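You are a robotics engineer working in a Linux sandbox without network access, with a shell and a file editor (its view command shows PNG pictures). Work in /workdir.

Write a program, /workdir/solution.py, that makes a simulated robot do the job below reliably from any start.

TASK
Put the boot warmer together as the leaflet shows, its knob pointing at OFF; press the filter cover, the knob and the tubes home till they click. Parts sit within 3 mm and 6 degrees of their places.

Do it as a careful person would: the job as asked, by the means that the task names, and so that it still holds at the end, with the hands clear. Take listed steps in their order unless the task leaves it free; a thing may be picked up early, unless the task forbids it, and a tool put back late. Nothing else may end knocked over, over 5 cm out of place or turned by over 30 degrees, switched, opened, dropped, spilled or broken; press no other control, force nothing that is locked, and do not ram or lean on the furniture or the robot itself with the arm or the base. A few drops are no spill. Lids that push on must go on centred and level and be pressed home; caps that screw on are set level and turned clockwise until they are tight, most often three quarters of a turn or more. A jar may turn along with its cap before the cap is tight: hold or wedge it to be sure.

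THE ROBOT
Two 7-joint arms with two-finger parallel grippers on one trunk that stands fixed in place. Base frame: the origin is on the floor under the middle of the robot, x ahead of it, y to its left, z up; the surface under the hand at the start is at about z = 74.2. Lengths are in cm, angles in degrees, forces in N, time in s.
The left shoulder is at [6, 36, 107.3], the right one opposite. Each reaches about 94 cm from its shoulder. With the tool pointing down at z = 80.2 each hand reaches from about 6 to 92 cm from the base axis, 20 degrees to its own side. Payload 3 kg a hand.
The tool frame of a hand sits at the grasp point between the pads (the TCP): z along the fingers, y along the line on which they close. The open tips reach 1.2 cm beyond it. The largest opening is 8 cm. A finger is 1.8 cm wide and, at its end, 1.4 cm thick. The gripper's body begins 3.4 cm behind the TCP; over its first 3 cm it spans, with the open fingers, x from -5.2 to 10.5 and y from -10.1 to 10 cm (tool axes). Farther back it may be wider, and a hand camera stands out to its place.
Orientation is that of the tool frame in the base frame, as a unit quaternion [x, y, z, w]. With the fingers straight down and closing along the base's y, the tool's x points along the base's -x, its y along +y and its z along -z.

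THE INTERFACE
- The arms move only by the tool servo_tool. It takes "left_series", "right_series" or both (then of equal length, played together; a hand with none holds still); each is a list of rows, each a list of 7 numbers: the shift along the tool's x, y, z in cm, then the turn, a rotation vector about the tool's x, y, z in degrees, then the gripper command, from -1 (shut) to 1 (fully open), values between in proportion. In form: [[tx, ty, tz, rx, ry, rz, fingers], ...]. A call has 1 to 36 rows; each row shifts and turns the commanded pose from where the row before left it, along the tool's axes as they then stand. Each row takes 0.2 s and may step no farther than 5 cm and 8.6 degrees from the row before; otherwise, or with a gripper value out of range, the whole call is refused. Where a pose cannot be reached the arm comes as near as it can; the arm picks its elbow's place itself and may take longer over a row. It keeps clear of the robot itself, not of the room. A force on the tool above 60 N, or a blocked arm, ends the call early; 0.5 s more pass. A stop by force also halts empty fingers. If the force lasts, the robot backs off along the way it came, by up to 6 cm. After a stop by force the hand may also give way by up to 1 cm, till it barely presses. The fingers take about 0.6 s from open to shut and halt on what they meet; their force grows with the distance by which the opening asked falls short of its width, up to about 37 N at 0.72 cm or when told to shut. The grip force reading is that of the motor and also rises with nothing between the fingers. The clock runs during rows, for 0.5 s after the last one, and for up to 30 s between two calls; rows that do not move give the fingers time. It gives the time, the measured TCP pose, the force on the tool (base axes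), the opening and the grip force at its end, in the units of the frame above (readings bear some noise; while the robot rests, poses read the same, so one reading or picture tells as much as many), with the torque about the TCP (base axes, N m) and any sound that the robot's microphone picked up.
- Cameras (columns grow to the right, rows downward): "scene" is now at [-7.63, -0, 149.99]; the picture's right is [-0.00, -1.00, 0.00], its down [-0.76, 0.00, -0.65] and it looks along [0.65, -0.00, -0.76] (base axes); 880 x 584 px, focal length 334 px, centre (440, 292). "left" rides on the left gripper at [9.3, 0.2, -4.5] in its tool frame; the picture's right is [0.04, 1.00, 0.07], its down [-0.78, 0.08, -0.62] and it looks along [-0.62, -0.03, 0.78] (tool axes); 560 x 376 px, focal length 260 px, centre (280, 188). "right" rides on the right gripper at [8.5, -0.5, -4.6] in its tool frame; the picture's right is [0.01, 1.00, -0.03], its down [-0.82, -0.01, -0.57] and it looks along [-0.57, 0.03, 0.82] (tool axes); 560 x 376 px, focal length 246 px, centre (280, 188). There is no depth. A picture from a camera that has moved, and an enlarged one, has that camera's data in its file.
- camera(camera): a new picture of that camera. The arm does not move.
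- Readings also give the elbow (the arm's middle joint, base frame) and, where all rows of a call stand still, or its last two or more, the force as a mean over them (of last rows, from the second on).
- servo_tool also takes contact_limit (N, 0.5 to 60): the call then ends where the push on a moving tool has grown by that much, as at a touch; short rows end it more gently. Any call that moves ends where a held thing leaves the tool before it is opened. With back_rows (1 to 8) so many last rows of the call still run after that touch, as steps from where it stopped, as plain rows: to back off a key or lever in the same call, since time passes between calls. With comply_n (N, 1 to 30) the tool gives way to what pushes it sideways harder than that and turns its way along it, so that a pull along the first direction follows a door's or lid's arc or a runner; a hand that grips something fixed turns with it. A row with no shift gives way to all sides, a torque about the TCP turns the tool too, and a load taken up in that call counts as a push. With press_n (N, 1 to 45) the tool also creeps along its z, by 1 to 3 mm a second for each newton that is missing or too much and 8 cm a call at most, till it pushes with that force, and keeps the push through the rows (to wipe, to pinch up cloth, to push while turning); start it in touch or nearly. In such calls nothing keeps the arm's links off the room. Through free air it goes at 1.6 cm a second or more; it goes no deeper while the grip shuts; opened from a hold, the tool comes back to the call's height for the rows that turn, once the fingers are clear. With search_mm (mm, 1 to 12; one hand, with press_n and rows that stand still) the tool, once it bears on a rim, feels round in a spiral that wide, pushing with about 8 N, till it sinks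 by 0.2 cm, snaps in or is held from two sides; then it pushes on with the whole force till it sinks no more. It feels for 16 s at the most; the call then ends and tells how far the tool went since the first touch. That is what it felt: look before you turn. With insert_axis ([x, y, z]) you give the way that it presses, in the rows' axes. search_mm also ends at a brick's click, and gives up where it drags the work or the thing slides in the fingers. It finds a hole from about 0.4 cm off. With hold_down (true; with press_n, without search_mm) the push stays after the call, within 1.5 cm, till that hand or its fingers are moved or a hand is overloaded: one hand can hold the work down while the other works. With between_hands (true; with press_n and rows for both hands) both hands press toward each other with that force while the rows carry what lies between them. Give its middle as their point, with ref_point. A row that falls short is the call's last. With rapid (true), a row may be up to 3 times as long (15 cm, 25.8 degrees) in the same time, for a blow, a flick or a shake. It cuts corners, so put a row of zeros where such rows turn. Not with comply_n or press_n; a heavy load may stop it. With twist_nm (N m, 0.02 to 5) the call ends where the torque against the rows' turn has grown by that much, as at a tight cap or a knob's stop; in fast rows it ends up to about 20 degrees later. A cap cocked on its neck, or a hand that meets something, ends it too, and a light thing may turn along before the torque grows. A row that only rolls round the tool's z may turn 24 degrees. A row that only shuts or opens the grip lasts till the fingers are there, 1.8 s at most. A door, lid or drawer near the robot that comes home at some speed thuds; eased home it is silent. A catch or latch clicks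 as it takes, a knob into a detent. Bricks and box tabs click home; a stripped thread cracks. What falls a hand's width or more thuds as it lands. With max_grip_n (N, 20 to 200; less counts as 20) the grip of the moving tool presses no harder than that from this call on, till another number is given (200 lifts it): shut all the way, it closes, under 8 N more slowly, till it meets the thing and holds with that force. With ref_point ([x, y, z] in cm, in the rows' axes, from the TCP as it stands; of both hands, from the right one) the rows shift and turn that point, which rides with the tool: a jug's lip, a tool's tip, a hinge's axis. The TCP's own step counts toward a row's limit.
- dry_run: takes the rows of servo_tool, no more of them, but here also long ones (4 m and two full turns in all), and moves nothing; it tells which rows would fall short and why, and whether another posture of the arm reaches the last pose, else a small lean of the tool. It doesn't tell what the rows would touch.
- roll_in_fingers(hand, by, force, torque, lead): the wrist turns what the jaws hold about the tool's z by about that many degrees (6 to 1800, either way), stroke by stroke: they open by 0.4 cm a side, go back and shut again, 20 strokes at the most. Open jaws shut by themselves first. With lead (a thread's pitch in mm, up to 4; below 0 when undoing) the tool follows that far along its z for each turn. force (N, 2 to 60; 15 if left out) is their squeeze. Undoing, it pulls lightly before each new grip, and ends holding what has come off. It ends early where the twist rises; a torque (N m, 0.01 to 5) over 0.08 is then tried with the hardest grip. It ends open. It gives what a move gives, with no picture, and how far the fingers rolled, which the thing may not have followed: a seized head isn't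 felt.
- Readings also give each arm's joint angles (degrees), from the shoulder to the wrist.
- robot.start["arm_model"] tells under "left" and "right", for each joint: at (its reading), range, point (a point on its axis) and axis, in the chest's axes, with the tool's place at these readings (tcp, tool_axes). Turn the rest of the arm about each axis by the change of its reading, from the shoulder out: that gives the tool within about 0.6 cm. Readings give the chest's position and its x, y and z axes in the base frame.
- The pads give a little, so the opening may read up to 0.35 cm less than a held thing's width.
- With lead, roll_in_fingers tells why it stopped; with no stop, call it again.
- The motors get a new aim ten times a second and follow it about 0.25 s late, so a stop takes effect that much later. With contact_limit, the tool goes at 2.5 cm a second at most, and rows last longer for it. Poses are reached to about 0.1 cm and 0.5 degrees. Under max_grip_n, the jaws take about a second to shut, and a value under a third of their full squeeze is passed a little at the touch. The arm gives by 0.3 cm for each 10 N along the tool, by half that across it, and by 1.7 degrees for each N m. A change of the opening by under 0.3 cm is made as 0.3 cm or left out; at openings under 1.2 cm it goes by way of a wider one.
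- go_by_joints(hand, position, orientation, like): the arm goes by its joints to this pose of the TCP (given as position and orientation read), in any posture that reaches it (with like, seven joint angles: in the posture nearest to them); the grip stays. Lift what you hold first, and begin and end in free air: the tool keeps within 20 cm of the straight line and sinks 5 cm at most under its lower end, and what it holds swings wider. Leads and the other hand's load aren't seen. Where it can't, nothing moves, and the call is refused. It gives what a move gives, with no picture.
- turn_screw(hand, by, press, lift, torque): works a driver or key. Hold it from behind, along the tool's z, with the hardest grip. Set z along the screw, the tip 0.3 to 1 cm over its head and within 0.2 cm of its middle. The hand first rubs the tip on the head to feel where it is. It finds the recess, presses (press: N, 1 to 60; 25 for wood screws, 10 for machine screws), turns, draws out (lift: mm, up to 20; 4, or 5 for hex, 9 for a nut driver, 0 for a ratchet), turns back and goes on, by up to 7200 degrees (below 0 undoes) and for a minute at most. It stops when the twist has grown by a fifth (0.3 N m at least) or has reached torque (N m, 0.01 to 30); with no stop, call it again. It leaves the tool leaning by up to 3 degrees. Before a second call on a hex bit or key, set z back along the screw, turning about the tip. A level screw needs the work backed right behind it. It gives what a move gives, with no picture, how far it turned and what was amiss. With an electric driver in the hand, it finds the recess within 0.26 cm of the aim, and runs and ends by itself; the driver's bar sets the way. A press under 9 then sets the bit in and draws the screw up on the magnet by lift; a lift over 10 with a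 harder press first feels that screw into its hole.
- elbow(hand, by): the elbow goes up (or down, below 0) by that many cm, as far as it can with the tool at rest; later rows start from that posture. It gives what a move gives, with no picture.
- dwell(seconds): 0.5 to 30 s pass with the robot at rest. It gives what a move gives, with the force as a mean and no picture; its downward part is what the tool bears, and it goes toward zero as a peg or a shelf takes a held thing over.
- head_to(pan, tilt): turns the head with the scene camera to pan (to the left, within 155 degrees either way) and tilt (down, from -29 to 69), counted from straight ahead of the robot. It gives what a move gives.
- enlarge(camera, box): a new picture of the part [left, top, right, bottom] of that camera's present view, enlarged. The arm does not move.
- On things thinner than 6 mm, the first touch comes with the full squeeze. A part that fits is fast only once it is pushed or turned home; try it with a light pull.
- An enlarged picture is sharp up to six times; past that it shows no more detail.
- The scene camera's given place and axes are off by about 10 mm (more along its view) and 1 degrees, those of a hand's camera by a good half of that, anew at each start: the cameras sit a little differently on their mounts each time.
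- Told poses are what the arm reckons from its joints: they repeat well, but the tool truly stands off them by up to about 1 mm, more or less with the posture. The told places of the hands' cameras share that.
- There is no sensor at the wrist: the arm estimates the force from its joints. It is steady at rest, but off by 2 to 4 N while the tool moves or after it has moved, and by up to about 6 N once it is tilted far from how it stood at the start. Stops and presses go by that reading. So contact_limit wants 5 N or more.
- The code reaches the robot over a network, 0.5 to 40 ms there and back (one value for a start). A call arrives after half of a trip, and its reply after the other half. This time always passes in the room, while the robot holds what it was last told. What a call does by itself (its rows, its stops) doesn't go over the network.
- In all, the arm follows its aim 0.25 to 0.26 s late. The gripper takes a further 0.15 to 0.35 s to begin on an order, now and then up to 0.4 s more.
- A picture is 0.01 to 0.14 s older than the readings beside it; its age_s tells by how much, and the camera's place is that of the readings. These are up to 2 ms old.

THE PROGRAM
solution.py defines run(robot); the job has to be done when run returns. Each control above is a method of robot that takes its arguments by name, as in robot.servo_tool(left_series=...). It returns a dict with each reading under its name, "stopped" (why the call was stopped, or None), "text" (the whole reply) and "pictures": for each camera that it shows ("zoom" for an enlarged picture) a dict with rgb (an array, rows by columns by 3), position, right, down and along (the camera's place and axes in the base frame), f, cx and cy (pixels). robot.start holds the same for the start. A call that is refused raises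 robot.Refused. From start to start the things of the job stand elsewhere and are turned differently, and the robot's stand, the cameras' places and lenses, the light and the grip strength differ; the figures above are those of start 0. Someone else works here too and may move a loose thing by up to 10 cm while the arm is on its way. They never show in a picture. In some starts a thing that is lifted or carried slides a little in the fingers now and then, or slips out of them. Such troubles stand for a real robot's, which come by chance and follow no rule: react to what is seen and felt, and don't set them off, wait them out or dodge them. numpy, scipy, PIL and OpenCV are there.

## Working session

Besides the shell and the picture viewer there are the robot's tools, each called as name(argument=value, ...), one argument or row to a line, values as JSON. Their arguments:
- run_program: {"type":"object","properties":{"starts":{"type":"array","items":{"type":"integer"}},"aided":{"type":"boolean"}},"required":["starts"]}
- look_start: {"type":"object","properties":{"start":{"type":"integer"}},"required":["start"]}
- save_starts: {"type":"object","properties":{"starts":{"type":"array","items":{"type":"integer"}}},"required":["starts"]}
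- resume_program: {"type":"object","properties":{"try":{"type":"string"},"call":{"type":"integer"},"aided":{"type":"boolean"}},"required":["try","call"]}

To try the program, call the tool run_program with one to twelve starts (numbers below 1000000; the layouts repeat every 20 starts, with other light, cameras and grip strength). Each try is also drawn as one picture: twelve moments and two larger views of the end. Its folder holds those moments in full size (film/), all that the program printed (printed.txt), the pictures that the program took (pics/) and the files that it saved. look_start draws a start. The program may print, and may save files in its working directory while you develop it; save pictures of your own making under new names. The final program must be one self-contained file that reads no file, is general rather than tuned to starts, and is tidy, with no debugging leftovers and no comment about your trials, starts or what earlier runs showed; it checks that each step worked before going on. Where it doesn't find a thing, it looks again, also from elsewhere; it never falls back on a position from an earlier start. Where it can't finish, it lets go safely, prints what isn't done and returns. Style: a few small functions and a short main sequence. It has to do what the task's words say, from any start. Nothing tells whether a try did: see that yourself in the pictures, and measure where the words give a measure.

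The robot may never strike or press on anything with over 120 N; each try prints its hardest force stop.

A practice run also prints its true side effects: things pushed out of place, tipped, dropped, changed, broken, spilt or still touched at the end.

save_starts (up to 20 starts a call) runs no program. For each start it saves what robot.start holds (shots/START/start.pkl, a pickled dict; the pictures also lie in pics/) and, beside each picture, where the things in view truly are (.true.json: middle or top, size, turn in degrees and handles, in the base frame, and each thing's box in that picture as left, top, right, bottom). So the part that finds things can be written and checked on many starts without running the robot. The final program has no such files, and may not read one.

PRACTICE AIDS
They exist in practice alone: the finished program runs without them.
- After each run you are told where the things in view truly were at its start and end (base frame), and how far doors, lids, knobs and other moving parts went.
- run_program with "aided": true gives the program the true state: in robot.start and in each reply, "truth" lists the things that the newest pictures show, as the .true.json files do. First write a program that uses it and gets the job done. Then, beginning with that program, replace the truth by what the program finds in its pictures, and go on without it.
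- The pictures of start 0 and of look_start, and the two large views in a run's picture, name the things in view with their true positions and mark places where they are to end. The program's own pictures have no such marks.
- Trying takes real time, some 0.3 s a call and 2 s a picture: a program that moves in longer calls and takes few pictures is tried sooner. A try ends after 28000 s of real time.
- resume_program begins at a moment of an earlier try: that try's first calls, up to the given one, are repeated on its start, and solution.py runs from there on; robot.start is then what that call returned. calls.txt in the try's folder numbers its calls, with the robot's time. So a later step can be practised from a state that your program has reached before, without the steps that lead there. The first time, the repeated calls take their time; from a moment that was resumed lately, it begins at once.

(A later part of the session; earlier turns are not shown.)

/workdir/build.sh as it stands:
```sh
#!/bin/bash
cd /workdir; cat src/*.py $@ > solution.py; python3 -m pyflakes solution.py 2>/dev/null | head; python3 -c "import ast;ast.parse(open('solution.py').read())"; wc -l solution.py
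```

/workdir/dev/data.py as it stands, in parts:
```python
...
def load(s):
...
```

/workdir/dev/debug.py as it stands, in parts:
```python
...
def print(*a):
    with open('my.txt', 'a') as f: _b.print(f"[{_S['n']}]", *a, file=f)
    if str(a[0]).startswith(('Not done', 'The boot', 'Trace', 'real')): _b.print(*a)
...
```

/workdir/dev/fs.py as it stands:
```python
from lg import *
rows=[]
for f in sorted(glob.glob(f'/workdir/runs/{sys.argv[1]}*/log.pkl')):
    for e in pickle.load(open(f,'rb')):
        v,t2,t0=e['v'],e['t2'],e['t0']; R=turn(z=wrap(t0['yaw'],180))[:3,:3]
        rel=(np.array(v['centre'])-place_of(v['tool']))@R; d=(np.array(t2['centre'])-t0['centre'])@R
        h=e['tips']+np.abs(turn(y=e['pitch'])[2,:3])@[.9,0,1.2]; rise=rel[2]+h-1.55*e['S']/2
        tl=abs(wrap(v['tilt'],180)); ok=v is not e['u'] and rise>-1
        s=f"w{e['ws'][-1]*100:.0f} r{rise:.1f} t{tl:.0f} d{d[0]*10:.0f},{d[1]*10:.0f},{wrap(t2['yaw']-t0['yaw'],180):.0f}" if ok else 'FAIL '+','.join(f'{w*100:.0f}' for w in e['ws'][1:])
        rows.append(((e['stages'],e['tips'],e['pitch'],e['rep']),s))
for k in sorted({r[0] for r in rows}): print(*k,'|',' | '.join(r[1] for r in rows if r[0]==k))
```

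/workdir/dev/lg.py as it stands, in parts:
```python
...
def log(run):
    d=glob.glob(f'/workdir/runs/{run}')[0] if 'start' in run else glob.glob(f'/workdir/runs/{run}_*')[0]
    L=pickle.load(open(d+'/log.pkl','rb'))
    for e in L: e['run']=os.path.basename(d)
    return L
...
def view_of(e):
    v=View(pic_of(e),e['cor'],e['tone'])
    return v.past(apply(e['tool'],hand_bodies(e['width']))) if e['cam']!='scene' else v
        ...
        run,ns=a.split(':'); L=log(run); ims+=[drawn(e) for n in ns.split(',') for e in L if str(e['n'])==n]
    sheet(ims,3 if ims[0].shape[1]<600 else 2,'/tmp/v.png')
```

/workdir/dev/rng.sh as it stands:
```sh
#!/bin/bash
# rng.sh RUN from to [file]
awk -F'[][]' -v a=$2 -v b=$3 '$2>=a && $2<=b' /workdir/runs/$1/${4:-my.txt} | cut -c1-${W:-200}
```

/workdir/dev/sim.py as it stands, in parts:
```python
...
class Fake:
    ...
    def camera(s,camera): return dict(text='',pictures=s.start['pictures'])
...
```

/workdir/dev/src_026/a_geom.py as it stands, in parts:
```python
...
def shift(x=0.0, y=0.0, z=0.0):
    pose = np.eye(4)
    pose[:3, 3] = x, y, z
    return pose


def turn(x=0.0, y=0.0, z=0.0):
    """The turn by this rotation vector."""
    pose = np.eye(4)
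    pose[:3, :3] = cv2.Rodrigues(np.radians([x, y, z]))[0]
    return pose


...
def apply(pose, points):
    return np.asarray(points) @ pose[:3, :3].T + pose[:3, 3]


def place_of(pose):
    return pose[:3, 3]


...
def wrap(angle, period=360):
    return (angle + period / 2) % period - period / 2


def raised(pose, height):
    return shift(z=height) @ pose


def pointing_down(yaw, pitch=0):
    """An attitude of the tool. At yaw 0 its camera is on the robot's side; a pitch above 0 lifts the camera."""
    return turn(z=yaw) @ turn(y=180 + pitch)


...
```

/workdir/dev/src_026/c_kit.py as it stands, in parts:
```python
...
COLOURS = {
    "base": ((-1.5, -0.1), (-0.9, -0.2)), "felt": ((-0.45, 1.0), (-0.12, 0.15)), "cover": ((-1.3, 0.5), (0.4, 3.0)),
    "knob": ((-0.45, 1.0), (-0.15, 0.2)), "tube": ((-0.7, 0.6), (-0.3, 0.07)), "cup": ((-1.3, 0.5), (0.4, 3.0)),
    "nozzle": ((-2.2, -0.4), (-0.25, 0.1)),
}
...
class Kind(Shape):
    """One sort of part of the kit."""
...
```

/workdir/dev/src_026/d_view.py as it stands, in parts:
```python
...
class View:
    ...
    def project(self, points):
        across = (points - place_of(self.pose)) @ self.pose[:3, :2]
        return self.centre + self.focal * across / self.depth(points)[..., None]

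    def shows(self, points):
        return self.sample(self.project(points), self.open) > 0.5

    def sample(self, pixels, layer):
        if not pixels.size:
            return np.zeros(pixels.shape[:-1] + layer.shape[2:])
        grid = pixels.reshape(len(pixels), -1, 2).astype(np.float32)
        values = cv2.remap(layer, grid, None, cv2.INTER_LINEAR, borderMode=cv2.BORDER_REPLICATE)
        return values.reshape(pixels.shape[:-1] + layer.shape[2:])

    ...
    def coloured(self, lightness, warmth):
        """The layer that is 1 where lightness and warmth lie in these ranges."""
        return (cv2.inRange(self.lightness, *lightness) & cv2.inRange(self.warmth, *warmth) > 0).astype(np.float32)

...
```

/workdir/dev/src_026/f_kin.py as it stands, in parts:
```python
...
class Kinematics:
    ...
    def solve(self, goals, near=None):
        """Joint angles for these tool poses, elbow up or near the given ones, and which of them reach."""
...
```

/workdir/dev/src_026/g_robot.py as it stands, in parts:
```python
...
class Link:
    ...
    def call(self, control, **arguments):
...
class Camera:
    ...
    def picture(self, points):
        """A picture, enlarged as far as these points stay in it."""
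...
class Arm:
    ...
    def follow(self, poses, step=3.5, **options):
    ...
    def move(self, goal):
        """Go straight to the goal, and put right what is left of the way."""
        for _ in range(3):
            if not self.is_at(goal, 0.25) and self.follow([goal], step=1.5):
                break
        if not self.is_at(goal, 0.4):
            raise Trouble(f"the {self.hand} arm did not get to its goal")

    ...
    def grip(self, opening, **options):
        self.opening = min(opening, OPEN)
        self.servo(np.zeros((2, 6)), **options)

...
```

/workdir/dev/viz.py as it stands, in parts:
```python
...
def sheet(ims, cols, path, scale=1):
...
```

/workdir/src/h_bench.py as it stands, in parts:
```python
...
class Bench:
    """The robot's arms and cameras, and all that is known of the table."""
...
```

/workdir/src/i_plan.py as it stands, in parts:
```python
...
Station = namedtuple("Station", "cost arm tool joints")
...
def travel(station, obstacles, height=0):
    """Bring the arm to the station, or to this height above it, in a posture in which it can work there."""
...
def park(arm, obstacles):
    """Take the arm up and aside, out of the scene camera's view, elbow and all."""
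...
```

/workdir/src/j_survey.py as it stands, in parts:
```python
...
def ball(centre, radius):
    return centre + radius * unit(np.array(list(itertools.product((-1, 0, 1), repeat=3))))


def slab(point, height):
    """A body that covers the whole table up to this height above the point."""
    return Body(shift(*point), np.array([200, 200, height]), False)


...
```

```bash
cd /workdir; cat > dev/e12.py <<'EOF'


def run(robot):
    import pickle
    b = Bench(robot); L, R = b.arms; log = []
    obs = [slab(np.array([60, 0, 74]), 17)]
    def go(arm, goal): travel(Station(0, arm, goal, arm.kinematics.solve([goal])[0][0]), obs)
    park(L, obs); park(R, obs)
    T = b.link.call('camera', camera='scene')['truth']; t0 = t = [t for t in T if t['name'] == 'felt filter'][0]
    S = sum([t for t in T if 'base' in t['name']][0]['size'][:2]) / 32; z = t['foot_top_z'][0]
    arm = L if t['centre'][1] > 0 else R
    def look():
        pic = arm.camera.picture(ball(place_of(arm.pose), 4.5)); pic = dict(pic, rgb=cv2.imencode('.png', pic['rgb'])[1])
        u = [u for u in b.link.readings['truth'] if u['name'] == 'felt filter'] or [u for u in b.link.call('camera', camera=arm.hand)['truth'] if u['name'] == 'felt filter']
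        return dict(u[0], pic=pic, tool=arm.pose, w=arm.width, force=b.link.readings[arm.hand + '_gripper_force'])
    W = 4.7 * S; arm.opening = W + 1.6; rng = np.random.default_rng(int(S * 1000))
    at = lambda t, h, dx=0, dy=0, pitch=0: shift(*t['centre'][:2], z + h) @ turn(z=wrap(t['yaw'] - t0['yaw'], 180) + wrap(t0['yaw'] + 90, 180)) @ shift(dx, dy) @ pointing_down(0, pitch)
    go(arm, at(t, 8))
    try:
      for rep, tips, pitch, stages in CASES:
        h = tips + np.abs(turn(y=pitch)[2, :3]) @ [0.9, 0, 1.2]; dx, dy = rng.normal(0, 0.08, 2)
        g, g0 = at(t, h, dx, dy, pitch), at(t0, h, dx, 0, pitch); ws = []
        arm.move(raised(g, 2.5)); arm.follow([g], .8); e = rng.normal(0, .02)
        for sq in stages: arm.grip(W - sq + e); ws.append(arm.width - W)
        arm.follow([raised(g, 1.5)], .4); u = v = look()
        if u['centre'][2] - t['centre'][2] > 1.2 and abs(wrap(u['tilt'], 180)) < 25:
            arm.follow([raised(g, 3), shift(-5, 5, 14) @ g @ turn(z=25), raised(g0, 3)]); b.link.call('dwell', seconds=6); v = look()
            if v['centre'][2] - t['centre'][2] > 2: arm.follow([raised(g0, 0.85 - tips)], .6)
        arm.grip(W + 0.45); arm.move(raised(arm.pose, 2.8)); arm.grip(W + 1.6); t2 = look()
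        log.append(dict(rep=rep, pitch=pitch, stages=stages, ws=ws, dx=dx, dy=dy, tips=tips, S=S, z=z, t0=t0, t=t, u=u, v=v, t2=t2)); t = t2
        if abs(wrap(t['tilt'], 180)) > 10: break
    finally: pickle.dump(log, open('log.pkl', 'wb'))


CASES = [(0, tips, 0, st) for st in [(-.2, .13), (-.15, .22), (-.2, .35), (-.2, .13, .55), (-.2, .3, .8), (-.2, .4, 1.2)] for tips in (0.4, 0.8)]
EOF
./build.sh dev/e12.py
```

```text
1900 solution.py
```

run_program(
  starts=[16,10],
  aided=true,
)

```text
start 16: the program ran to its end; ended at 222 s after 165 calls; force stops 0; side effects: none; picture: runs/030_start16/film.png
truly, at the start (base frame, cm): boot warmer base middle [60.6, -19.8, 77.0], turned -95.0 degrees; felt filter middle [43.3, 21.7, 74.4], turned -154.0 degrees; drip cup middle [38.9, -14.8, 74.3], turned 150.0 degrees; nozzle middle [64.1, 12.1, 76.9], turned 156.0 degrees; drip cup middle [45.2, -20.7, 74.3], turned -19.0 degrees; nozzle middle [45.4, -13.3, 76.9], turned 133.0 degrees; filter cover middle [47.3, -31.2, 74.6], turned 97.0 degrees; timer knob middle [43.6, 9.0, 74.4], turned -99.0 degrees; air tube middle [53.3, -1.7, 75.2], turned 84.0 degrees; air tube middle [65.4, -40.0, 75.2], turned 36.0 degrees; worn sole brush middle [55.6, 30.0, 75.6], turned -96.0 degrees
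truly, at the end (base frame, cm): boot warmer base middle [60.6, -19.8, 77.0], turned -95.0 degrees; felt filter middle [41.3, 25.1, 74.4], turned -158.0 degrees; drip cup middle [38.9, -14.8, 74.3], turned 150.0 degrees; nozzle middle [64.1, 12.1, 76.9], turned 156.0 degrees; drip cup middle [45.2, -20.7, 74.3], turned -19.0 degrees; nozzle middle [45.4, -13.3, 76.9], turned 133.0 degrees; filter cover middle [47.3, -31.2, 74.6], turned 97.0 degrees; timer knob middle [43.6, 9.0, 74.4], turned -99.0 degrees; air tube middle [53.3, -1.7, 75.2], turned 84.0 degrees; air tube middle [65.4, -40.0, 75.2], turned 36.0 degrees; worn sole brush middle [55.6, 30.0, 75.6], turned -96.0 degrees; thumb nut middle [52.1, 48.5, 76.9], turned -101.0 degrees; boot scraper middle [61.6, 46.6, 78.3], turned -101.0 degrees; new sole brush middle [61.6, 46.6, 76.4], turned -101.0 degrees; thumb nut middle [71.1, 44.7, 76.9], turned -101.0 degrees

start 10: the program ran to its end; ended at 162 s after 141 calls; force stops 0; side effects: none; picture: runs/030_start10/film.png
truly, at the start (base frame, cm): boot warmer base middle [58.7, 2.0, 78.9], turned -81.0 degrees; felt filter middle [43.7, 14.3, 75.9], turned -158.0 degrees; drip cup middle [62.9, -24.3, 75.8], turned -117.0 degrees; nozzle middle [65.1, 21.7, 78.8], turned 94.0 degrees; drip cup middle [38.1, -23.0, 75.8], turned 81.0 degrees; nozzle middle [41.9, 4.7, 78.8], turned 89.0 degrees; filter cover middle [53.7, 20.5, 76.2], turned -73.0 degrees; timer knob middle [49.2, -18.0, 75.9], turned -71.0 degrees; air tube middle [48.8, 31.5, 76.9], turned -83.0 degrees; air tube middle [62.5, -17.0, 82.9], turned 38.0 degrees; worn sole brush middle [60.0, 41.3, 77.0], turned -102.0 degrees; leaflet middle [86.0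, -2.7, 88.3], turned -84.0 degrees; boot scraper middle [63.1, 58.3, 79.7], turned -93.0 degrees; new sole brush middle [63.1, 58.3, 77.8], turned -93.0 degrees; thumb nut middle [53.5, 58.9, 78.3], turned -93.0 degrees; thumb nut middle [72.7, 57.8, 78.3], turned -93.0 degrees
truly, at the end (base frame, cm): boot warmer base middle [58.7, 2.0, 78.9], turned -81.0 degrees; felt filter middle [39.2, 13.8, 75.9], turned -162.0 degrees; drip cup middle [62.9, -24.3, 75.8], turned -117.0 degrees; nozzle middle [65.1, 21.7, 78.8], turned 94.0 degrees; drip cup middle [38.1, -23.0, 75.8], turned 81.0 degrees; nozzle middle [41.9, 4.7, 78.8], turned 89.0 degrees; filter cover middle [53.7, 20.5, 76.2], turned -73.0 degrees; timer knob middle [49.2, -18.0, 75.9], turned -71.0 degrees; air tube middle [48.8, 31.5, 76.9], turned -83.0 degrees; air tube middle [62.5, -17.0, 82.9], turned 38.0 degrees; worn sole brush middle [60.0, 41.3, 77.0], turned -102.0 degrees
```

```bash
cd /workdir/dev; python3 fs.py 030; python3 - <<'EOF'
from lg import *
ims=[]
for e in pickle.load(open('/workdir/runs/030_start16/log.pkl','rb')):
    im=cv2.resize(cv2.imdecode(e['u']['pic']['rgb'],1),(250,168),interpolation=cv2.INTER_AREA)
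    cv2.putText(im,f"{e['tips']} {e['ws'][-1]:.2f}",(3,14),0,.5,(0,255,0),1); ims.append(im)
sheet(ims,4,'/tmp/v.png')
EOF
```

```text
(-0.2, 0.13) 0.4 0 0 | w-17 r1.2 t8 d-1,0,0 | w-11 r0.5 t1 d-1,0,0
(-0.2, 0.13) 0.8 0 0 | w-17 r1.0 t4 d-2,-0,0 | w-10 r0.4 t1 d-0,-1,0
(-0.2, 0.13, 0.55) 0.4 0 0 | FAIL -17,-56 | w-69 r1.7 t2 d-0,-1,0
(-0.2, 0.13, 0.55) 0.8 0 0 | FAIL -17,-56 | w-69 r1.4 t1 d-0,-1,0
(-0.2, 0.3, 0.8) 0.4 0 0 | FAIL -17,-76 | FAIL -28,-69
(-0.2, 0.3, 0.8) 0.8 0 0 | FAIL -37,-76 | FAIL -1,-24
(-0.2, 0.35) 0.4 0 0 | FAIL -35 | w-29 r1.1 t2 d0,1,-1
(-0.2, 0.35) 0.8 0 0 | FAIL -35 | w-39 r1.5 t1 d-1,0,1
(-0.2, 0.4, 1.2) 0.4 0 0 | FAIL -47,-127 | FAIL -0,-17
(-0.2, 0.4, 1.2) 0.8 0 0 | FAIL -37,-117 | FAIL -0,-43
(-0.15, 0.22) 0.4 0 0 | FAIL -25 | w-20 r0.8 t1 d0,1,1
(-0.15, 0.22) 0.8 0 0 | FAIL -25 | w-20 r0.6 t3 d-1,-2,1
```

View /tmp/v.png

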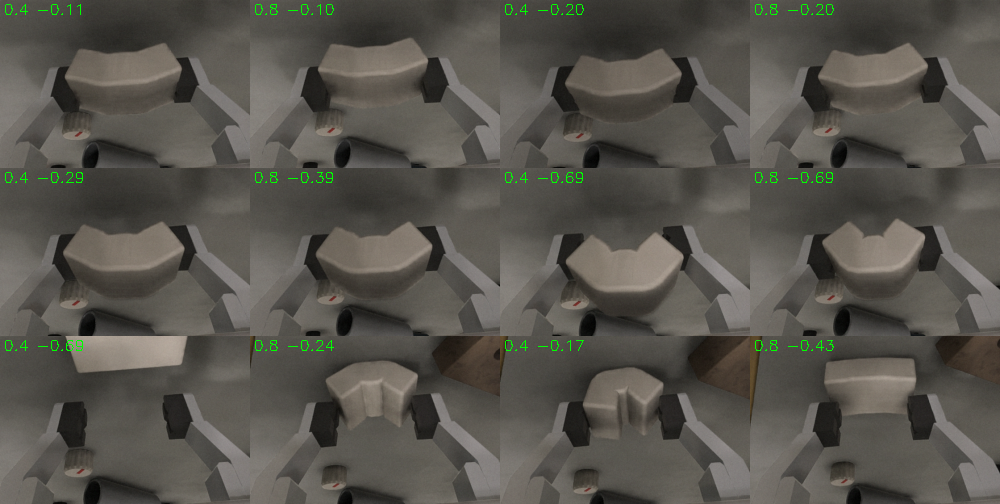

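```bash
cd /workdir/dev; for r in 027_start44 027_start49 027_start47; do echo == $r; n=$(grep -m1 'PICK felt' ../runs/$r/my.txt | sed 's/\[\([0-9]*\)\].*/\1/'); W=170 ./rng.sh $r $n $((n+16)); W=150 ./rng.sh $r $((n+3)) $((n+12)) mycalls.txt; grep calibrate ../runs/$r/my.txt | tail -1 | cut -c1-200; done; head -c 1500 ../runs/027_start44/calls.txt
```

```text
== 027_start44
[103] look_round missing [] bad [] clutter 9
[103] PICK felt left cost 1.7 lean 0 [78.84 10.89 74.86] to seat
[106]  close s0.87 moved [0.13 0.03 0.  ] err [-0.03  0.02  0.26] tilt 0.0/0 yaw -0.3
[112]  hold s0.73 w 3.38 slid [-0.01  0.    0.  ] [-2.88 -0.12  0.36] err [-0.09  0.01 -0.02] tilt 2.9/3 yaw -0.1
[115]  hold s0.52 w 3.57 slid [-0.   -0.01  0.  ] [-0.28 -0.09 -0.15] err [-13.74 -24.43  10.88] tilt 0.5/0 yaw 50.7
[115]  seat s0.77 (array([ 0.5 , -0.16,  0.03]), array([ 0.02,  0.06, -2.02]))
[117]  lowered [ 0.   -0.01 -0.21]
[106] t=None enlarge left
[107] t=352.9 servo_tool l {}  [] pos [79.07, 10.62, 81.62] F [-0.5, 0.4, 0.1] w 5.28
[108] t=355.8 servo_tool l {'contact_limit': 8}  [] pos [79.1, 10.64, 76.01] F [-0.9, 0.4, 0.9] w 5.28
[109] t=357.3 servo_tool l {}  [] pos [79.11, 10.65, 76.03] F [-0.1, 0.3, 0.5] w 3.91
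[110] t=358.2 servo_tool l {}  [] pos [79.11, 10.65, 76.03] F [-0.2, 0.3, 0.5] w 3.38
[111] t=359.3 servo_tool l {}  [] pos [79.03, 10.63, 77.03] F [0.6, 1.0, -2.4] w 3.38
[112] t=None enlarge left
[113] t=361.3 servo_tool l {}  [] pos [79.13, 10.59, 82.62] F [-0.4, 0.2, -2.6] w 3.57
[114] t=365.5 servo_tool l {}  [] pos [67.26, -12.87, 86.23] F [-0.2, 0.6, 0.6] w 3.57
[115] t=None enlarge left
[80] calibrate 79.25999999999999 scale 1.182 [ 61.31 -15.18  77.72] err [-0.09  0.02  0.22] tilt 0.0/0 yaw 0.4 [(1.188, [73.7, 81.3])] table 73.94
== 027_start49
[48] look_round missing [] bad [] clutter 7
[48] PICK felt right cost 0.7 lean 0 [47.81 14.25 74.82] to seat
[51]  close s0.85 moved [ 0.28 -0.22  0.  ] err [ 0.08 -0.27  0.02] tilt 0.0/0 yaw 0.0
[57]  hold s0.60 w 3.49 slid [-0.    0.06 -0.  ] [0.89 0.01 0.45] err [ 0.12 -0.24  0.27] tilt 0.8/0 yaw -0.4
[60]  hold s0.00 w 3.49 slid [0. 0. 0.] [0. 0. 0.] err [-1.65 -5.28  4.39] tilt 0.2/46 yaw -34.8
[60] Setback: the felt does not sit well in the fingers.
[51] t=None enlarge right
[52] t=162.4 servo_tool r {}  [] pos [48.0, 14.37, 81.51] F [1.8, 0.0, 2.5] w 5.18
[53] t=165.3 servo_tool r {'contact_limit': 8}  [] pos [48.01, 14.3, 76.0] F [0.3, 0.2, 2.1] w 5.18
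[54] t=166.7 servo_tool r {}  [] pos [48.02, 14.3, 76.0] F [0.3, 0.3, 2.0] w 3.8
[55] t=168.1 servo_tool r {}  [] pos [48.02, 14.3, 76.0] F [0.3, 0.3, 1.9] w 3.49
[56] t=169.2 servo_tool r {}  [] pos [47.98, 14.34, 76.95] F [1.0, -1.0, 0.3] w 3.49
[57] t=None enlarge right
[58] t=170.7 servo_tool r {}  [] pos [47.99, 14.3, 82.54] F [0.9, 0.1, 0.2] w 3.49
[59] t=175.8 servo_tool r {}  [] pos [53.33, -13.42, 85.87] F [-0.2, 1.3, 2.1] w 3.49
[60] t=None enlarge right
[45] calibrate 79.06 scale 1.138 [57.09 -9.2  77.58] err [-0.01 -0.    0.08] tilt 0.0/0 yaw 0.0 [(1.141, [73.9, 81.2])] table 73.94
== 027_start47
[49] look_round missing [] bad [] clutter 6
[49] PICK felt left cost 4.9 lean 30 [45.93 10.57 75.23] to seat
[51]  close s0.95 moved [ 0.13 -0.1   0.  ] err [ 0.06 -0.03  0.13] tilt 0.0/0 yaw -0.3
[57]  hold s0.66 w 3.39 slid [-0.11  0.03 -0.06] [ 1.5  -0.1  -0.17] err [ 0.01 -0.15  0.2 ] tilt 1.2/4 yaw 0.6
[60]  hold s0.56 w 3.39 slid [0.09 0.01 0.05] [ 0.59 -0.12  0.2 ] err [ 0.05 -0.03  0.25] tilt 0.8/3 yaw 1.4
[60]  seat s0.00 False
[63] look_round missing [] bad [] clutter 6
[52] t=167.0 servo_tool l {}  [] pos [45.87, 10.13, 81.92] F [1.7, 2.9, 3.6] w 5.1
[53] t=169.9 servo_tool l {'contact_limit': 8}  [] pos [45.92, 10.13, 76.3] F [2.0, 2.0, 3.2] w 5.1
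[54] t=171.2 servo_tool l {}  [] pos [45.93, 10.12, 76.31] F [2.1, 1.9, 3.0] w 3.7
[55] t=172.7 servo_tool l {}  [] pos [45.93, 10.12, 76.31] F [2.0, 2.0, 3.1] w 3.39
[56] t=173.8 servo_tool l {}  [] pos [45.96, 10.17, 77.37] F [1.5, 0.0, -0.2] w 3.39
[57] t=None enlarge left
[58] t=175.4 servo_tool l {}  [] pos [45.82, 10.2, 82.88] F [1.6, 1.9, 0.7] w 3.39
[59] t=180.1 servo_tool l {}  [] pos [67.48, 6.36, 86.02] F [2.1, 1.3, 1.3] w 3.39
[60] t=None enlarge left
[61] t=188.0 servo_tool l {}  [] pos [36.97, 51.87, 114.17] F [1.4, 1.3, 0.3] w 3.39
[46] calibrate 79.35 scale 1.106 [67.55  0.83 77.91] err [-0.05  0.03  0.11] tilt 0.0/0 yaw 0.4 [(1.109, [74.2, 81.3])] table 74.37
1 0.0 s camera
2 0.1 s camera
3 0.1 s camera
4 5.8 s servo_tool
5 11.1 s servo_tool
6 11.1 s enlarge
7 27.5 s servo_tool
8 27.5 s enlarge
9 30.6 s servo_tool
10 30.6 s enlarge
11 36.3 s servo_tool
12 36.3 s enlarge
13 41.9 s servo_tool
14 41.9 s enlarge
15 46.0 s servo_tool
16 46.0 s enlarge
17 53.7 s servo_tool
18 55.2 s servo_tool
19 57.6 s go_by_joints
20 65.8 s servo_tool
21 68.3 s servo_tool
22 68.3 s enlarge
23 74.8 s servo_tool
24 74.8 s enlarge
25 80.3 s servo_tool
26 80.3 s enlarge
27 85.7 s servo_tool
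28 85.7 s enlarge
29 91.0 s servo_tool
30 91.0 s enlarge
31 98.8 s servo_tool
32 100.9 s servo_tool
33 102.8 s go_by_joints
34 103.2 s enlarge
35 107.0 s enlarge
36 107.2 s enlarge
37 123.7 s servo_tool
38 125.2 s servo_tool
39 125.9 s servo_tool
40 126.9 s servo_tool
41 133.8 s servo_tool
42 133.8 s enlarge
43 151.2 s servo_tool
44 153.7 s servo_tool
45 153.7 s enlarge
46 158.3 s servo_tool
47 158.3 s enlarge
48 162.8 s servo_tool
49 162.8 s enlarge
50 167.5 s servo_tool
51 167.5 s enlarge
52 171.9 s servo_tool
53 171.9 s enlarge
54 179.6 s servo_tool
55 182.1 s servo_tool
56 183.7 s go_by_joints
57 191.9 s servo_tool
58 195.0 s servo_tool
59 195.0 s enlarge
60 202.4 s servo_tool
61 203.1 s servo_tool
62 203.1 s enlarge
63 209.2 s servo_tool
64 209.2 s enlarge
65 214.2 s servo_tool
66 214.2 s enlarge
67 219.7 s servo_tool
68 219.7 s enlarge
69 227.4 s servo_tool
70 229.1 s servo_tool
71 231.0 s go_by_joints
72 231.4 s enlarge
73 235.7 s enlarge
74 235.9 s enlarge
75 2
```

```bash
cd /workdir/runs; python3 - <<'EOF'
import glob,re
for f in sorted(glob.glob('02[2-7]*/my.txt')):
    L=open(f).read().split('\n'); S=None; cur=None; out=[]
    for l in L:
        m=re.search(r'calibrate.*\[\((\d\.\d+),',l)
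        if m: S=float(m[1])
        if 'PICK' in l:
            cur='felt' in l
            if cur: out.append('| lean '+re.search(r'lean (\d+)',l)[1])
        elif cur and ' hold ' in l and S:
            m=re.search(r'hold s(\S+) w (\S+).*err \[(.*?)\] tilt (\S+)',l)
            if m: out.append(f"sq {3.14*S-float(m[2]):.2f} s{m[1]} dz {float(m[3].split()[2]):.1f} t{m[4]};")
    print(f[:11],*out)
    for l in L:
        if 'slipped' in l or 'left the tool' in l: print('      ',l[:100])
EOF
```

```text
024_start10 | lean 0 sq 0.14 s0.54 dz -0.5 t0.6/1; | lean 0 sq 0.21 s0.48 dz -1.2 t2.1/2; sq 0.21 s0.33 dz -1.2 t0.3/4; | lean 0 sq 0.18 s0.19 dz 0.5 t0.3/72; | lean 0 sq 0.18 s0.43 dz -0.3 t1.6/1; | lean 0 sq 0.18 s0.35 dz -0.3 t0.1/1; | lean 0 sq 0.18 s0.52 dz -0.5 t0.6/2; | lean 0 sq 0.18 s0.42 dz -0.4 t2.3/1;
024_start11 | lean 0 sq 0.13 s0.58 dz 0.5 t9.5/0; | lean 0 sq 0.13 s0.16 dz 0.3 t0.1/0; | lean 0 sq 0.13 s0.64 dz 0.2 t1.4/0; sq 0.13 s0.07 dz 0.2 t0.1/1; | lean 0 sq 0.32 s0.61 dz 0.3 t1.9/3; sq 0.32 s0.13 dz 0.2 t0.2/2;
024_start7/ | lean 30 sq 0.17 s0.61 dz 0.1 t1.1/8; sq 0.17 s0.47 dz 0.0 t0.4/6;
       [71] ! servo_tool l {} stopped in row 8 (left hand): the held thing left the tool ['heard: thud'] po
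       [72] Setback: the cover slipped.
024_start9/ | lean 0 sq 0.17 s0.43 dz -0.2 t0.6/1; | lean 0 sq 0.17 s0.63 dz -0.2 t0.1/2; | lean 0 sq 0.17 s0.59 dz -0.2 t1.2/2; | lean 0 sq 0.17 s0.46 dz -0.2 t1.4/1; | lean 0 sq 0.17 s0.53 dz -0.2 t0.3/2; | lean 0 sq 0.17 s0.52 dz 0.4 t0.5/1; sq 0.17 s0.46 dz -0.0 t10.0/1; sq 0.17 s0.48 dz 0.4 t20.0/9; sq 0.17 s0.69 dz 0.6 t0.4/11;
025_start40 | lean 7 sq 0.14 s0.71 dz 0.1 t1.8/3; sq 0.14 s0.74 dz 0.1 t0.3/1;
025_start42 | lean 0 sq 0.18 s0.61 dz 0.2 t1.1/1; sq 0.18 s0.78 dz 0.1 t0.3/1;
025_start44 | lean 23 sq 0.16 s0.15 dz 0.7 t0.2/44; | lean 22 sq 0.16 s0.77 dz -0.1 t1.5/2; sq 0.16 s0.89 dz -0.1 t0.7/1;
       [107] ! servo_tool r {} stopped in row 5 (right hand): the held thing left the tool [] pos [56.04, 1
       [108] Setback: the cover slipped.
025_start46 | lean 0 sq 0.32 s0.62 dz 0.1 t0.1/0; sq 0.32 s0.57 dz 0.1 t0.8/0;
025_start48 | lean 8 sq 0.13 s0.71 dz -0.2 t2.0/3; sq 0.13 s0.73 dz -0.2 t0.5/1;
025_start50 | lean 0 sq 0.15 s0.59 dz -0.1 t3.2/5; sq 0.15 s0.62 dz -0.0 t0.6/3;
       [201] ! servo_tool l {} stopped in row 8 (left hand): the held thing left the tool ['heard: thud'] p
       [202] Setback: the cup slipped.
       [204] Setback: the cup slipped.
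025_start51 | lean 0 sq 0.14 s0.63 dz 0.2 t0.6/0; sq 0.14 s0.70 dz 0.2 t0.3/0;
025_start55 | lean 0 sq 0.18 s0.69 dz -0.4 t3.5/3; sq 0.18 s0.66 dz -0.4 t0.3/0;
026_start42 | lean 0 sq 0.29 s0.58 dz 0.1 t2.7/4; sq 0.29 s0.71 dz 0.1 t0.4/0;
026_start43 | lean 15 sq 0.10 s0.53 dz 0.1 t1.4/2; sq 0.10 s0.62 dz 0.1 t0.7/1;
026_start46 | lean 0 sq 0.32 s0.58 dz 0.0 t4.0/6; sq 0.32 s0.61 dz 0.0 t1.6/2;
026_start48 | lean 0 sq 0.13 s0.63 dz -0.2 t1.3/2; sq 0.13 s0.61 dz -0.3 t0.4/1;
026_start52 | lean 0 sq 0.16 s0.80 dz 0.2 t0.3/0; sq 0.16 s0.81 dz 0.2 t0.5/1;
026_start54 | lean 0 sq 0.11 s0.78 dz 0.3 t0.8/0; sq 0.11 s0.64 dz 0.3 t0.5/1;
026_start57 | lean 15 sq 0.09 s0.24 dz 0.6 t0.2/52; | lean 7 sq 0.09 s0.51 dz 0.2 t0.3/0; sq 0.09 s0.52 dz 0.2 t0.6/1;
026_start58 | lean 0 sq 0.15 s0.68 dz 0.0 t0.8/2; sq 0.15 s0.67 dz -0.1 t0.5/2;
027_start41 | lean 0 sq 0.14 s0.00 dz 0.1 t0.1/1; | lean 0 sq 0.10 s0.62 dz -0.0 t1.1/1; sq 0.10 s0.71 dz -0.0 t0.1/1;
027_start44 | lean 0 sq 0.35 s0.73 dz -0.0 t2.9/3; sq 0.16 s0.52 dz 10.9 t0.5/0; | lean 8 sq 0.16 s0.80 dz 0.1 t2.3/2; sq 0.16 s0.80 dz 0.1 t0.3/2;
       [254] ! servo_tool l {} stopped in row 34 (left hand): the held thing left the tool ['heard: thud'] 
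       [255] Setback: the tube slipped.
       [306] ! servo_tool r {} stopped in row 5 (right hand): the held thing left the tool [] pos [50.01, 1
       [307] Setback: the cup slipped.
       [309] Setback: the cup slipped.
027_start45 | lean 0 sq 0.16 s0.62 dz -0.2 t0.9/1; sq 0.16 s0.74 dz -0.1 t0.5/1;
027_start47 | lean 30 sq 0.09 s0.66 dz 0.2 t1.2/4; sq 0.09 s0.56 dz 0.2 t0.8/3; sq 0.09 s0.63 dz 0.1 t1.5/9; | lean 0 | lean 0 | lean 0 | lean 0 | lean 8 | lean 30 | lean 15 | lean 30 | lean 15 | lean 15 | lean 15 | lean 15 | lean 15 | lean 8
027_start49 | lean 0 sq 0.09 s0.60 dz 0.3 t0.8/0; sq 0.09 s0.00 dz 4.4 t0.2/46;
027_start53 | lean 0 sq 0.12 s0.52 dz 0.1 t1.2/0; sq 0.12 s0.65 dz 0.2 t0.8/1;
       [219] ! servo_tool r {} stopped in row 10 (right hand): the held thing left the tool ['heard: thud']
       [220] Setback: the cup slipped.
       [222] Setback: the cup slipped.
027_start56 | lean 0 sq 0.14 s0.70 dz 0.1 t0.6/1; sq 0.14 s0.58 dz 0.1 t0.4/1;
027_start59 | lean 0 sq 0.18 s0.82 dz -0.3 t0.2/1; sq 0.18 s0.68 dz -0.3 t0.4/1;
```

```bash
cd /workdir/runs; python3 - <<'EOF'
import glob,re
for f in sorted(glob.glob('02[5-7]*/my.txt')):
    out=[]
    for l in open(f):
        m=re.search(r'\[(\d+)\] calibrate (\S+) scale (\S+).*err \[(.*?)\].*\[\((\d\.\d+), \[(\S+),',l)
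        if m:
            S=float(m[5]); deck=float(m[6])+4.5*S
            out.append(f"z{float(m[4].split()[2]):+.2f} S{float(m[3])-S:+.3f}"+(f" touch {float(m[2])-deck:+.2f}" if m[2]!='None' else ''))
    c=[l for l in open(f.replace('my.txt','mycalls.txt')) if 'contact_limit' in l][0]
    print(f[:11],' | '.join(out), re.search(r'F \[.*?\]',c)[0])
EOF
W=220 ../dev/rng.sh 027_start44 72 78 mycalls.txt
```

```text
025_start40 z+0.14 S-0.006 | z+0.06 S-0.006 touch +0.03 F [0.8, 0.9, 3.5]
025_start42 z+0.08 S-0.004 | z+0.04 S-0.003 touch +0.01 F [-0.9, 0.4, 0.7]
025_start44 z+0.02 S-0.008 | z+0.03 S-0.008 touch +0.01 F [0.3, 0.0, 0.1]
025_start46 z+0.04 S-0.004 | z+0.14 S-0.005 touch +0.12 F [0.4, -0.1, 0.8]
025_start48 z-0.13 S-0.007 | z+0.01 S-0.006 touch -0.00 F [-0.4, -0.6, 0.6]
025_start50 z+0.11 S-0.003 | z+0.02 S-0.003 touch -0.00 F [-0.9, 1.8, 0.4]
025_start51 z+0.06 S-0.007 | z+0.02 S-0.008 touch +0.01 F [0.3, 0.7, 0.8]
025_start55 z+0.00 S-0.005 | z+0.04 S-0.005 touch +0.03 F [-0.5, -0.4, -0.2]
026_start42 z-0.04 S-0.002 | z+0.03 S-0.002 touch -0.00 F [-1.3, 0.3, 1.2]
026_start43 z+0.06 S-0.005 | z-0.03 S-0.003 touch -0.03 F [1.4, 0.8, 2.8]
026_start46 z+0.04 S-0.005 | z+0.14 S-0.005 touch +0.11 F [0.6, -0.6, -0.7]
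026_start48 z-0.08 S-0.006 | z+0.00 S-0.006 touch -0.00 F [0.2, 0.5, -0.9]
026_start52 z+0.17 S-0.001 | z+0.05 S-0.001 touch +0.07 F [-0.3, 0.1, -0.7]
026_start54 z+0.06 S-0.007 | z+0.11 S-0.007 touch -0.00 F [-0.1, -0.7, 1.6]
026_start57 z-0.02 S-0.007 | z+0.05 S-0.007 touch +0.06 F [0.7, 1.0, 1.4]
026_start58 z+0.06 S-0.004 | z+0.02 S-0.004 touch +0.01 F [0.1, 0.0, 1.0]
027_start41 z-0.45 S-0.003 | z+0.08 S-0.003 touch +0.09 F [-1.8, 0.8, 1.9]
027_start44 z-0.01 S-0.008 | z-0.07 S-0.007 | z+0.22 S-0.006 touch +0.21 F [-1.7, 0.0, -0.2]
027_start45 z+0.21 S-0.003 | z+0.07 S-0.004 touch +0.14 F [0.3, -0.2, 0.6]
027_start47 z+0.02 S-0.002 | z+0.11 S-0.003 touch +0.16 F [2.3, 1.3, 1.4]
027_start49 z-0.01 S-0.003 | z+0.08 S-0.003 touch +0.03 F [-0.4, 0.6, 1.9]
027_start53 z-0.12 S-0.005 | z+0.05 S-0.005 touch +0.06 F [-2.4, -1.0, -0.8]
027_start56 z-0.05 S-0.002 | z+0.03 S-0.002 touch +0.05 F [1.8, -0.2, 0.3]
027_start59 z+0.20 S-0.005 | z-0.03 S-0.005 touch +0.02 F [-0.7, -0.3, 0.9]
[72] t=None enlarge scene
[73] t=None enlarge scene
[74] t=None enlarge scene
[75] t=251.9 servo_tool r {}  [] pos [61.06, -16.31, 87.13] F [-0.4, -2.1, 0.3] w 1.29
[76] t=253.2 servo_tool r {}  [] pos [61.03, -16.31, 81.4] F [-0.7, 0.3, 0.4] w 1.29
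[77] t=256.0 servo_tool r {'contact_limit': 6} hand): the force on the tool changed by as much as was asked [] pos [60.96, -16.3, 80.46] F [-1.7, 0.0, -0.2] w 1.29
[78] t=257.5 servo_tool r {}  [] pos [61.05, -16.43, 86.96] F [0.8, -0.4, -0.7] w 1.29
```

```bash
cd /workdir/runs; for f in $(grep -l "left the tool" */mycalls.txt); do echo "== $f"; grep -B3 "left the tool" $f | sed -E 's/servo_tool //; s/F \[[^]]*\]//; s/\(.*hand\): the held thing//' | cut -c1-110 | grep -v "^--"; done | head -70
```

```text
== 011_start1/mycalls.txt
[53] t=162.9 r {} None [] pos [51.79, -17.58, 82.73]  w 3.15stops so far: 1, the hardest at 60 N
[54] t=163.6 r {} None [] pos [51.8, -17.45, 82.71]  w 3.15stops so far: 1, the hardest at 60 N
[55] t=164.3 r {} None [] pos [51.76, -17.57, 82.71]  w 3.15stops so far: 1, the hardest at 60 N
[56] t=166.9 r {'contact_limit': 6} stopped in row 9  left the tool; the commanded pose is now the measured on
[250] t=616.5 r {} None [] pos [57.25, -34.31, 84.93]  w 4.17stops so far: 1, the hardest at 60 N
[251] t=621.2 r {} None [] pos [63.81, -11.59, 102.38]  w 4.17stops so far: 1, the hardest at 60 N
[252] t=None enlarge right
[253] t=624.5 r {} stopped in row 14  left the tool; the commanded pose is now the measured one
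== 015_start10/mycalls.txt
[139] t=401.7 r {}  [] pos [43.33, 9.51, 82.13]  w 7.29
[140] t=404.4 r {'contact_limit': 8}  [] pos [43.42, 9.47, 76.73]  w 7.29
[141] t=406.4 r {}  [] pos [43.38, 9.48, 76.84]  w 5.73
[142] t=407.3 r {} stopped in row 3  left the tool [] pos [43.38, 9.48, 79.51]  w 5.41
== 015_start9/mycalls.txt
[107] t=324.4 l {}  [] pos [53.08, -11.65, 86.66]  w 6.9
[108] t=327.3 l {'contact_limit': 8}  [] pos [53.08, -11.69, 81.14]  w 6.9
[109] t=329.4 l {}  [] pos [53.15, -11.71, 81.28]  w 5.37
[110] t=330.7 l {} stopped in row 4  left the tool [] pos [53.01, -11.71, 85.86]  w 5.04
== 024_start7/mycalls.txt
[68] t=203.3 l {'contact_limit': 8}  [] pos [65.47, 28.91, 75.81]  w 8.02
[69] t=205.2 l {}  [] pos [65.46, 28.9, 75.76]  w 6.73
[70] t=206.7 l {}  [] pos [65.56, 28.92, 82.35]  w 6.73
[71] t=208.8 l {} stopped in row 8  left the tool ['heard: thud'] pos [67.82, 20.02, 86.01]  w 1.6
== 025_start44/mycalls.txt
[104] t=310.0 r {}  [] pos [56.1, 1.01, 80.8]  w 6.88
[105] t=312.9 r {'contact_limit': 8}  [] pos [56.06, 1.18, 75.33]  w 6.88
[106] t=314.7 r {}  [] pos [56.01, 1.14, 75.32]  w 5.32
[107] t=316.2 r {} stopped in row 5  left the tool [] pos [56.04, 1.03, 81.82]  w 4.33
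== 025_start50/mycalls.txt
[198] t=485.7 l {'contact_limit': 8}  [] pos [38.17, -22.97, 76.54]  w 7.7
[199] t=487.9 l {}  [] pos [38.21, -22.97, 76.54]  w 6.1
[200] t=489.6 l {}  [] pos [38.19, -23.0, 83.11]  w 6.1
[201] t=491.7 l {} stopped in row 8  left the tool ['heard: thud'] pos [46.9, -17.48, 89.66]  w 4.25
== 027_start44/mycalls.txt
[252] t=688.5 l {}  [] pos [35.97, 51.98, 114.14]  w 3.61
parked left [-7. -0.  6.  0.  4. -0. -4.]
[253] t=None enlarge scene
[254] t=696.2 l {} stopped in row 34  left the tool ['heard: thud'] pos [59.68, -1.08, 105.64]  w 0.0
[303] t=836.5 r {}  [] pos [50.04, 15.16, 81.0]  w 7.49
[304] t=839.4 r {'contact_limit': 8}  [] pos [50.11, 15.12, 75.48]  w 7.49
[305] t=841.5 r {}  [] pos [50.03, 15.17, 75.51]  w 5.89
[306] t=843.4 r {} stopped in row 5  left the tool [] pos [50.01, 15.08, 81.95]  w 4.83
== 027_start53/mycalls.txt
[216] t=589.7 r {'contact_limit': 8}  [] pos [44.89, 14.88, 75.72]  w 7.18
[217] t=591.8 r {}  [] pos [44.91, 14.91, 75.69]  w 5.54
[218] t=593.3 r {}  [] pos [44.78, 14.69, 82.06]  w 5.54
[219] t=596.2 r {} stopped in row 10  left the tool ['heard: thud'] pos [53.89, 9.55, 97.86]  w 3.59
```

```bash
cd /workdir/dev; python3 - <<'EOF'
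from lg import *
rows=[]
for d in sorted(glob.glob('/workdir/runs/02[4-7]_*')):
    try: L=log(os.path.basename(d))
    except Exception as ex: continue
    out=[]
    for e in L:
        if e['tag']=='hold' and e['things'][0][0]=='felt':
            v=view_of(e); k=Kind('felt',e['scale']); p=e['things'][0][1]
            inner=apply(p,k.inner_points); inner=inner[v.shows(inner)]
            px=v.project(inner)
            out.append(f"{e['n']}:{v.sample(px,v.coloured(*COLOURS['felt'])).mean():.2f}/w{np.median(v.sample(px,v.warmth)):.2f}/l{np.median(v.sample(px,v.lightness)):.2f}")
    print(os.path.basename(d),*out[:4])
EOF
```

```text
024_start10 55:0.97/w-0.00/l-0.00 71:0.95/w0.01/l-0.05 74:0.74/w0.02/l-0.23 91:0.98/w-0.00/l0.04
024_start11 53:1.00/w0.03/l-0.31 65:0.51/w0.03/l-0.42 78:0.95/w0.04/l-0.25 81:0.62/w0.04/l-0.43
024_start7 52:0.92/w0.02/l-0.01 55:0.86/w0.02/l-0.11
024_start9 54:0.90/w0.05/l-0.39 68:0.97/w0.06/l-0.31 82:0.97/w0.06/l-0.30 97:0.90/w0.07/l-0.39
025_start40 53:0.86/w0.03/l-0.03 56:0.89/w0.04/l-0.04
025_start42 50:0.19/w0.03/l-0.65 53:0.92/w0.01/l-0.37
025_start44 73:0.87/w0.04/l-0.39 88:0.71/w0.04/l-0.36 91:0.94/w0.03/l-0.29
025_start46 51:0.93/w0.01/l-0.09 54:1.00/w0.00/l0.09
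025_start48 51:1.00/w-0.01/l0.15 54:1.00/w0.00/l0.03
025_start50 55:0.97/w0.01/l-0.11 58:0.94/w0.03/l-0.32
025_start51 52:0.62/w-0.01/l-0.39 55:0.24/w-0.01/l-0.52
025_start55 51:0.79/w0.00/l-0.19 54:0.51/w0.01/l-0.45
026_start42 55:0.90/w0.00/l-0.18 58:0.56/w0.00/l-0.44
026_start43 55:0.71/w0.02/l-0.36 58:0.82/w0.02/l-0.27
026_start46 52:0.94/w0.01/l-0.26 55:1.00/w-0.00/l0.01
026_start48 55:1.00/w-0.01/l-0.05 58:1.00/w-0.01/l0.08
026_start52 66:0.97/w0.05/l0.09 69:0.97/w0.06/l-0.06
026_start54 55:0.85/w0.03/l-0.26 58:0.92/w0.02/l-0.07
026_start57 57:0.97/w0.00/l-0.22 73:0.82/w-0.00/l-0.29 76:0.89/w0.00/l-0.08
026_start58 66:0.97/w-0.00/l-0.12 69:0.90/w-0.01/l-0.37
027_start41 56:0.54/w-0.01/l-0.45 74:0.25/w-0.01/l-0.54 77:0.85/w0.02/l-0.14
027_start44 112:0.85/w0.00/l-0.20 115:0.50/w-0.10/l-0.34 136:0.83/w0.00/l-0.27 139:0.99/w-0.02/l-0.25
027_start45 54:0.82/w0.03/l-0.36 57:0.52/w0.03/l-0.45
027_start47 57:1.00/w0.02/l0.16 60:0.96/w0.02/l0.09 66:1.00/w0.01/l0.06
027_start49 57:1.00/w0.03/l-0.09 60:0.05/w-0.30/l-0.55
027_start53 57:0.63/w0.03/l-0.37 60:0.74/w0.03/l-0.43
027_start56 56:0.67/w0.01/l-0.43 59:0.53/w0.01/l-0.41
027_start59 56:0.79/w0.00/l-0.36 59:0.97/w-0.00/l-0.17
```

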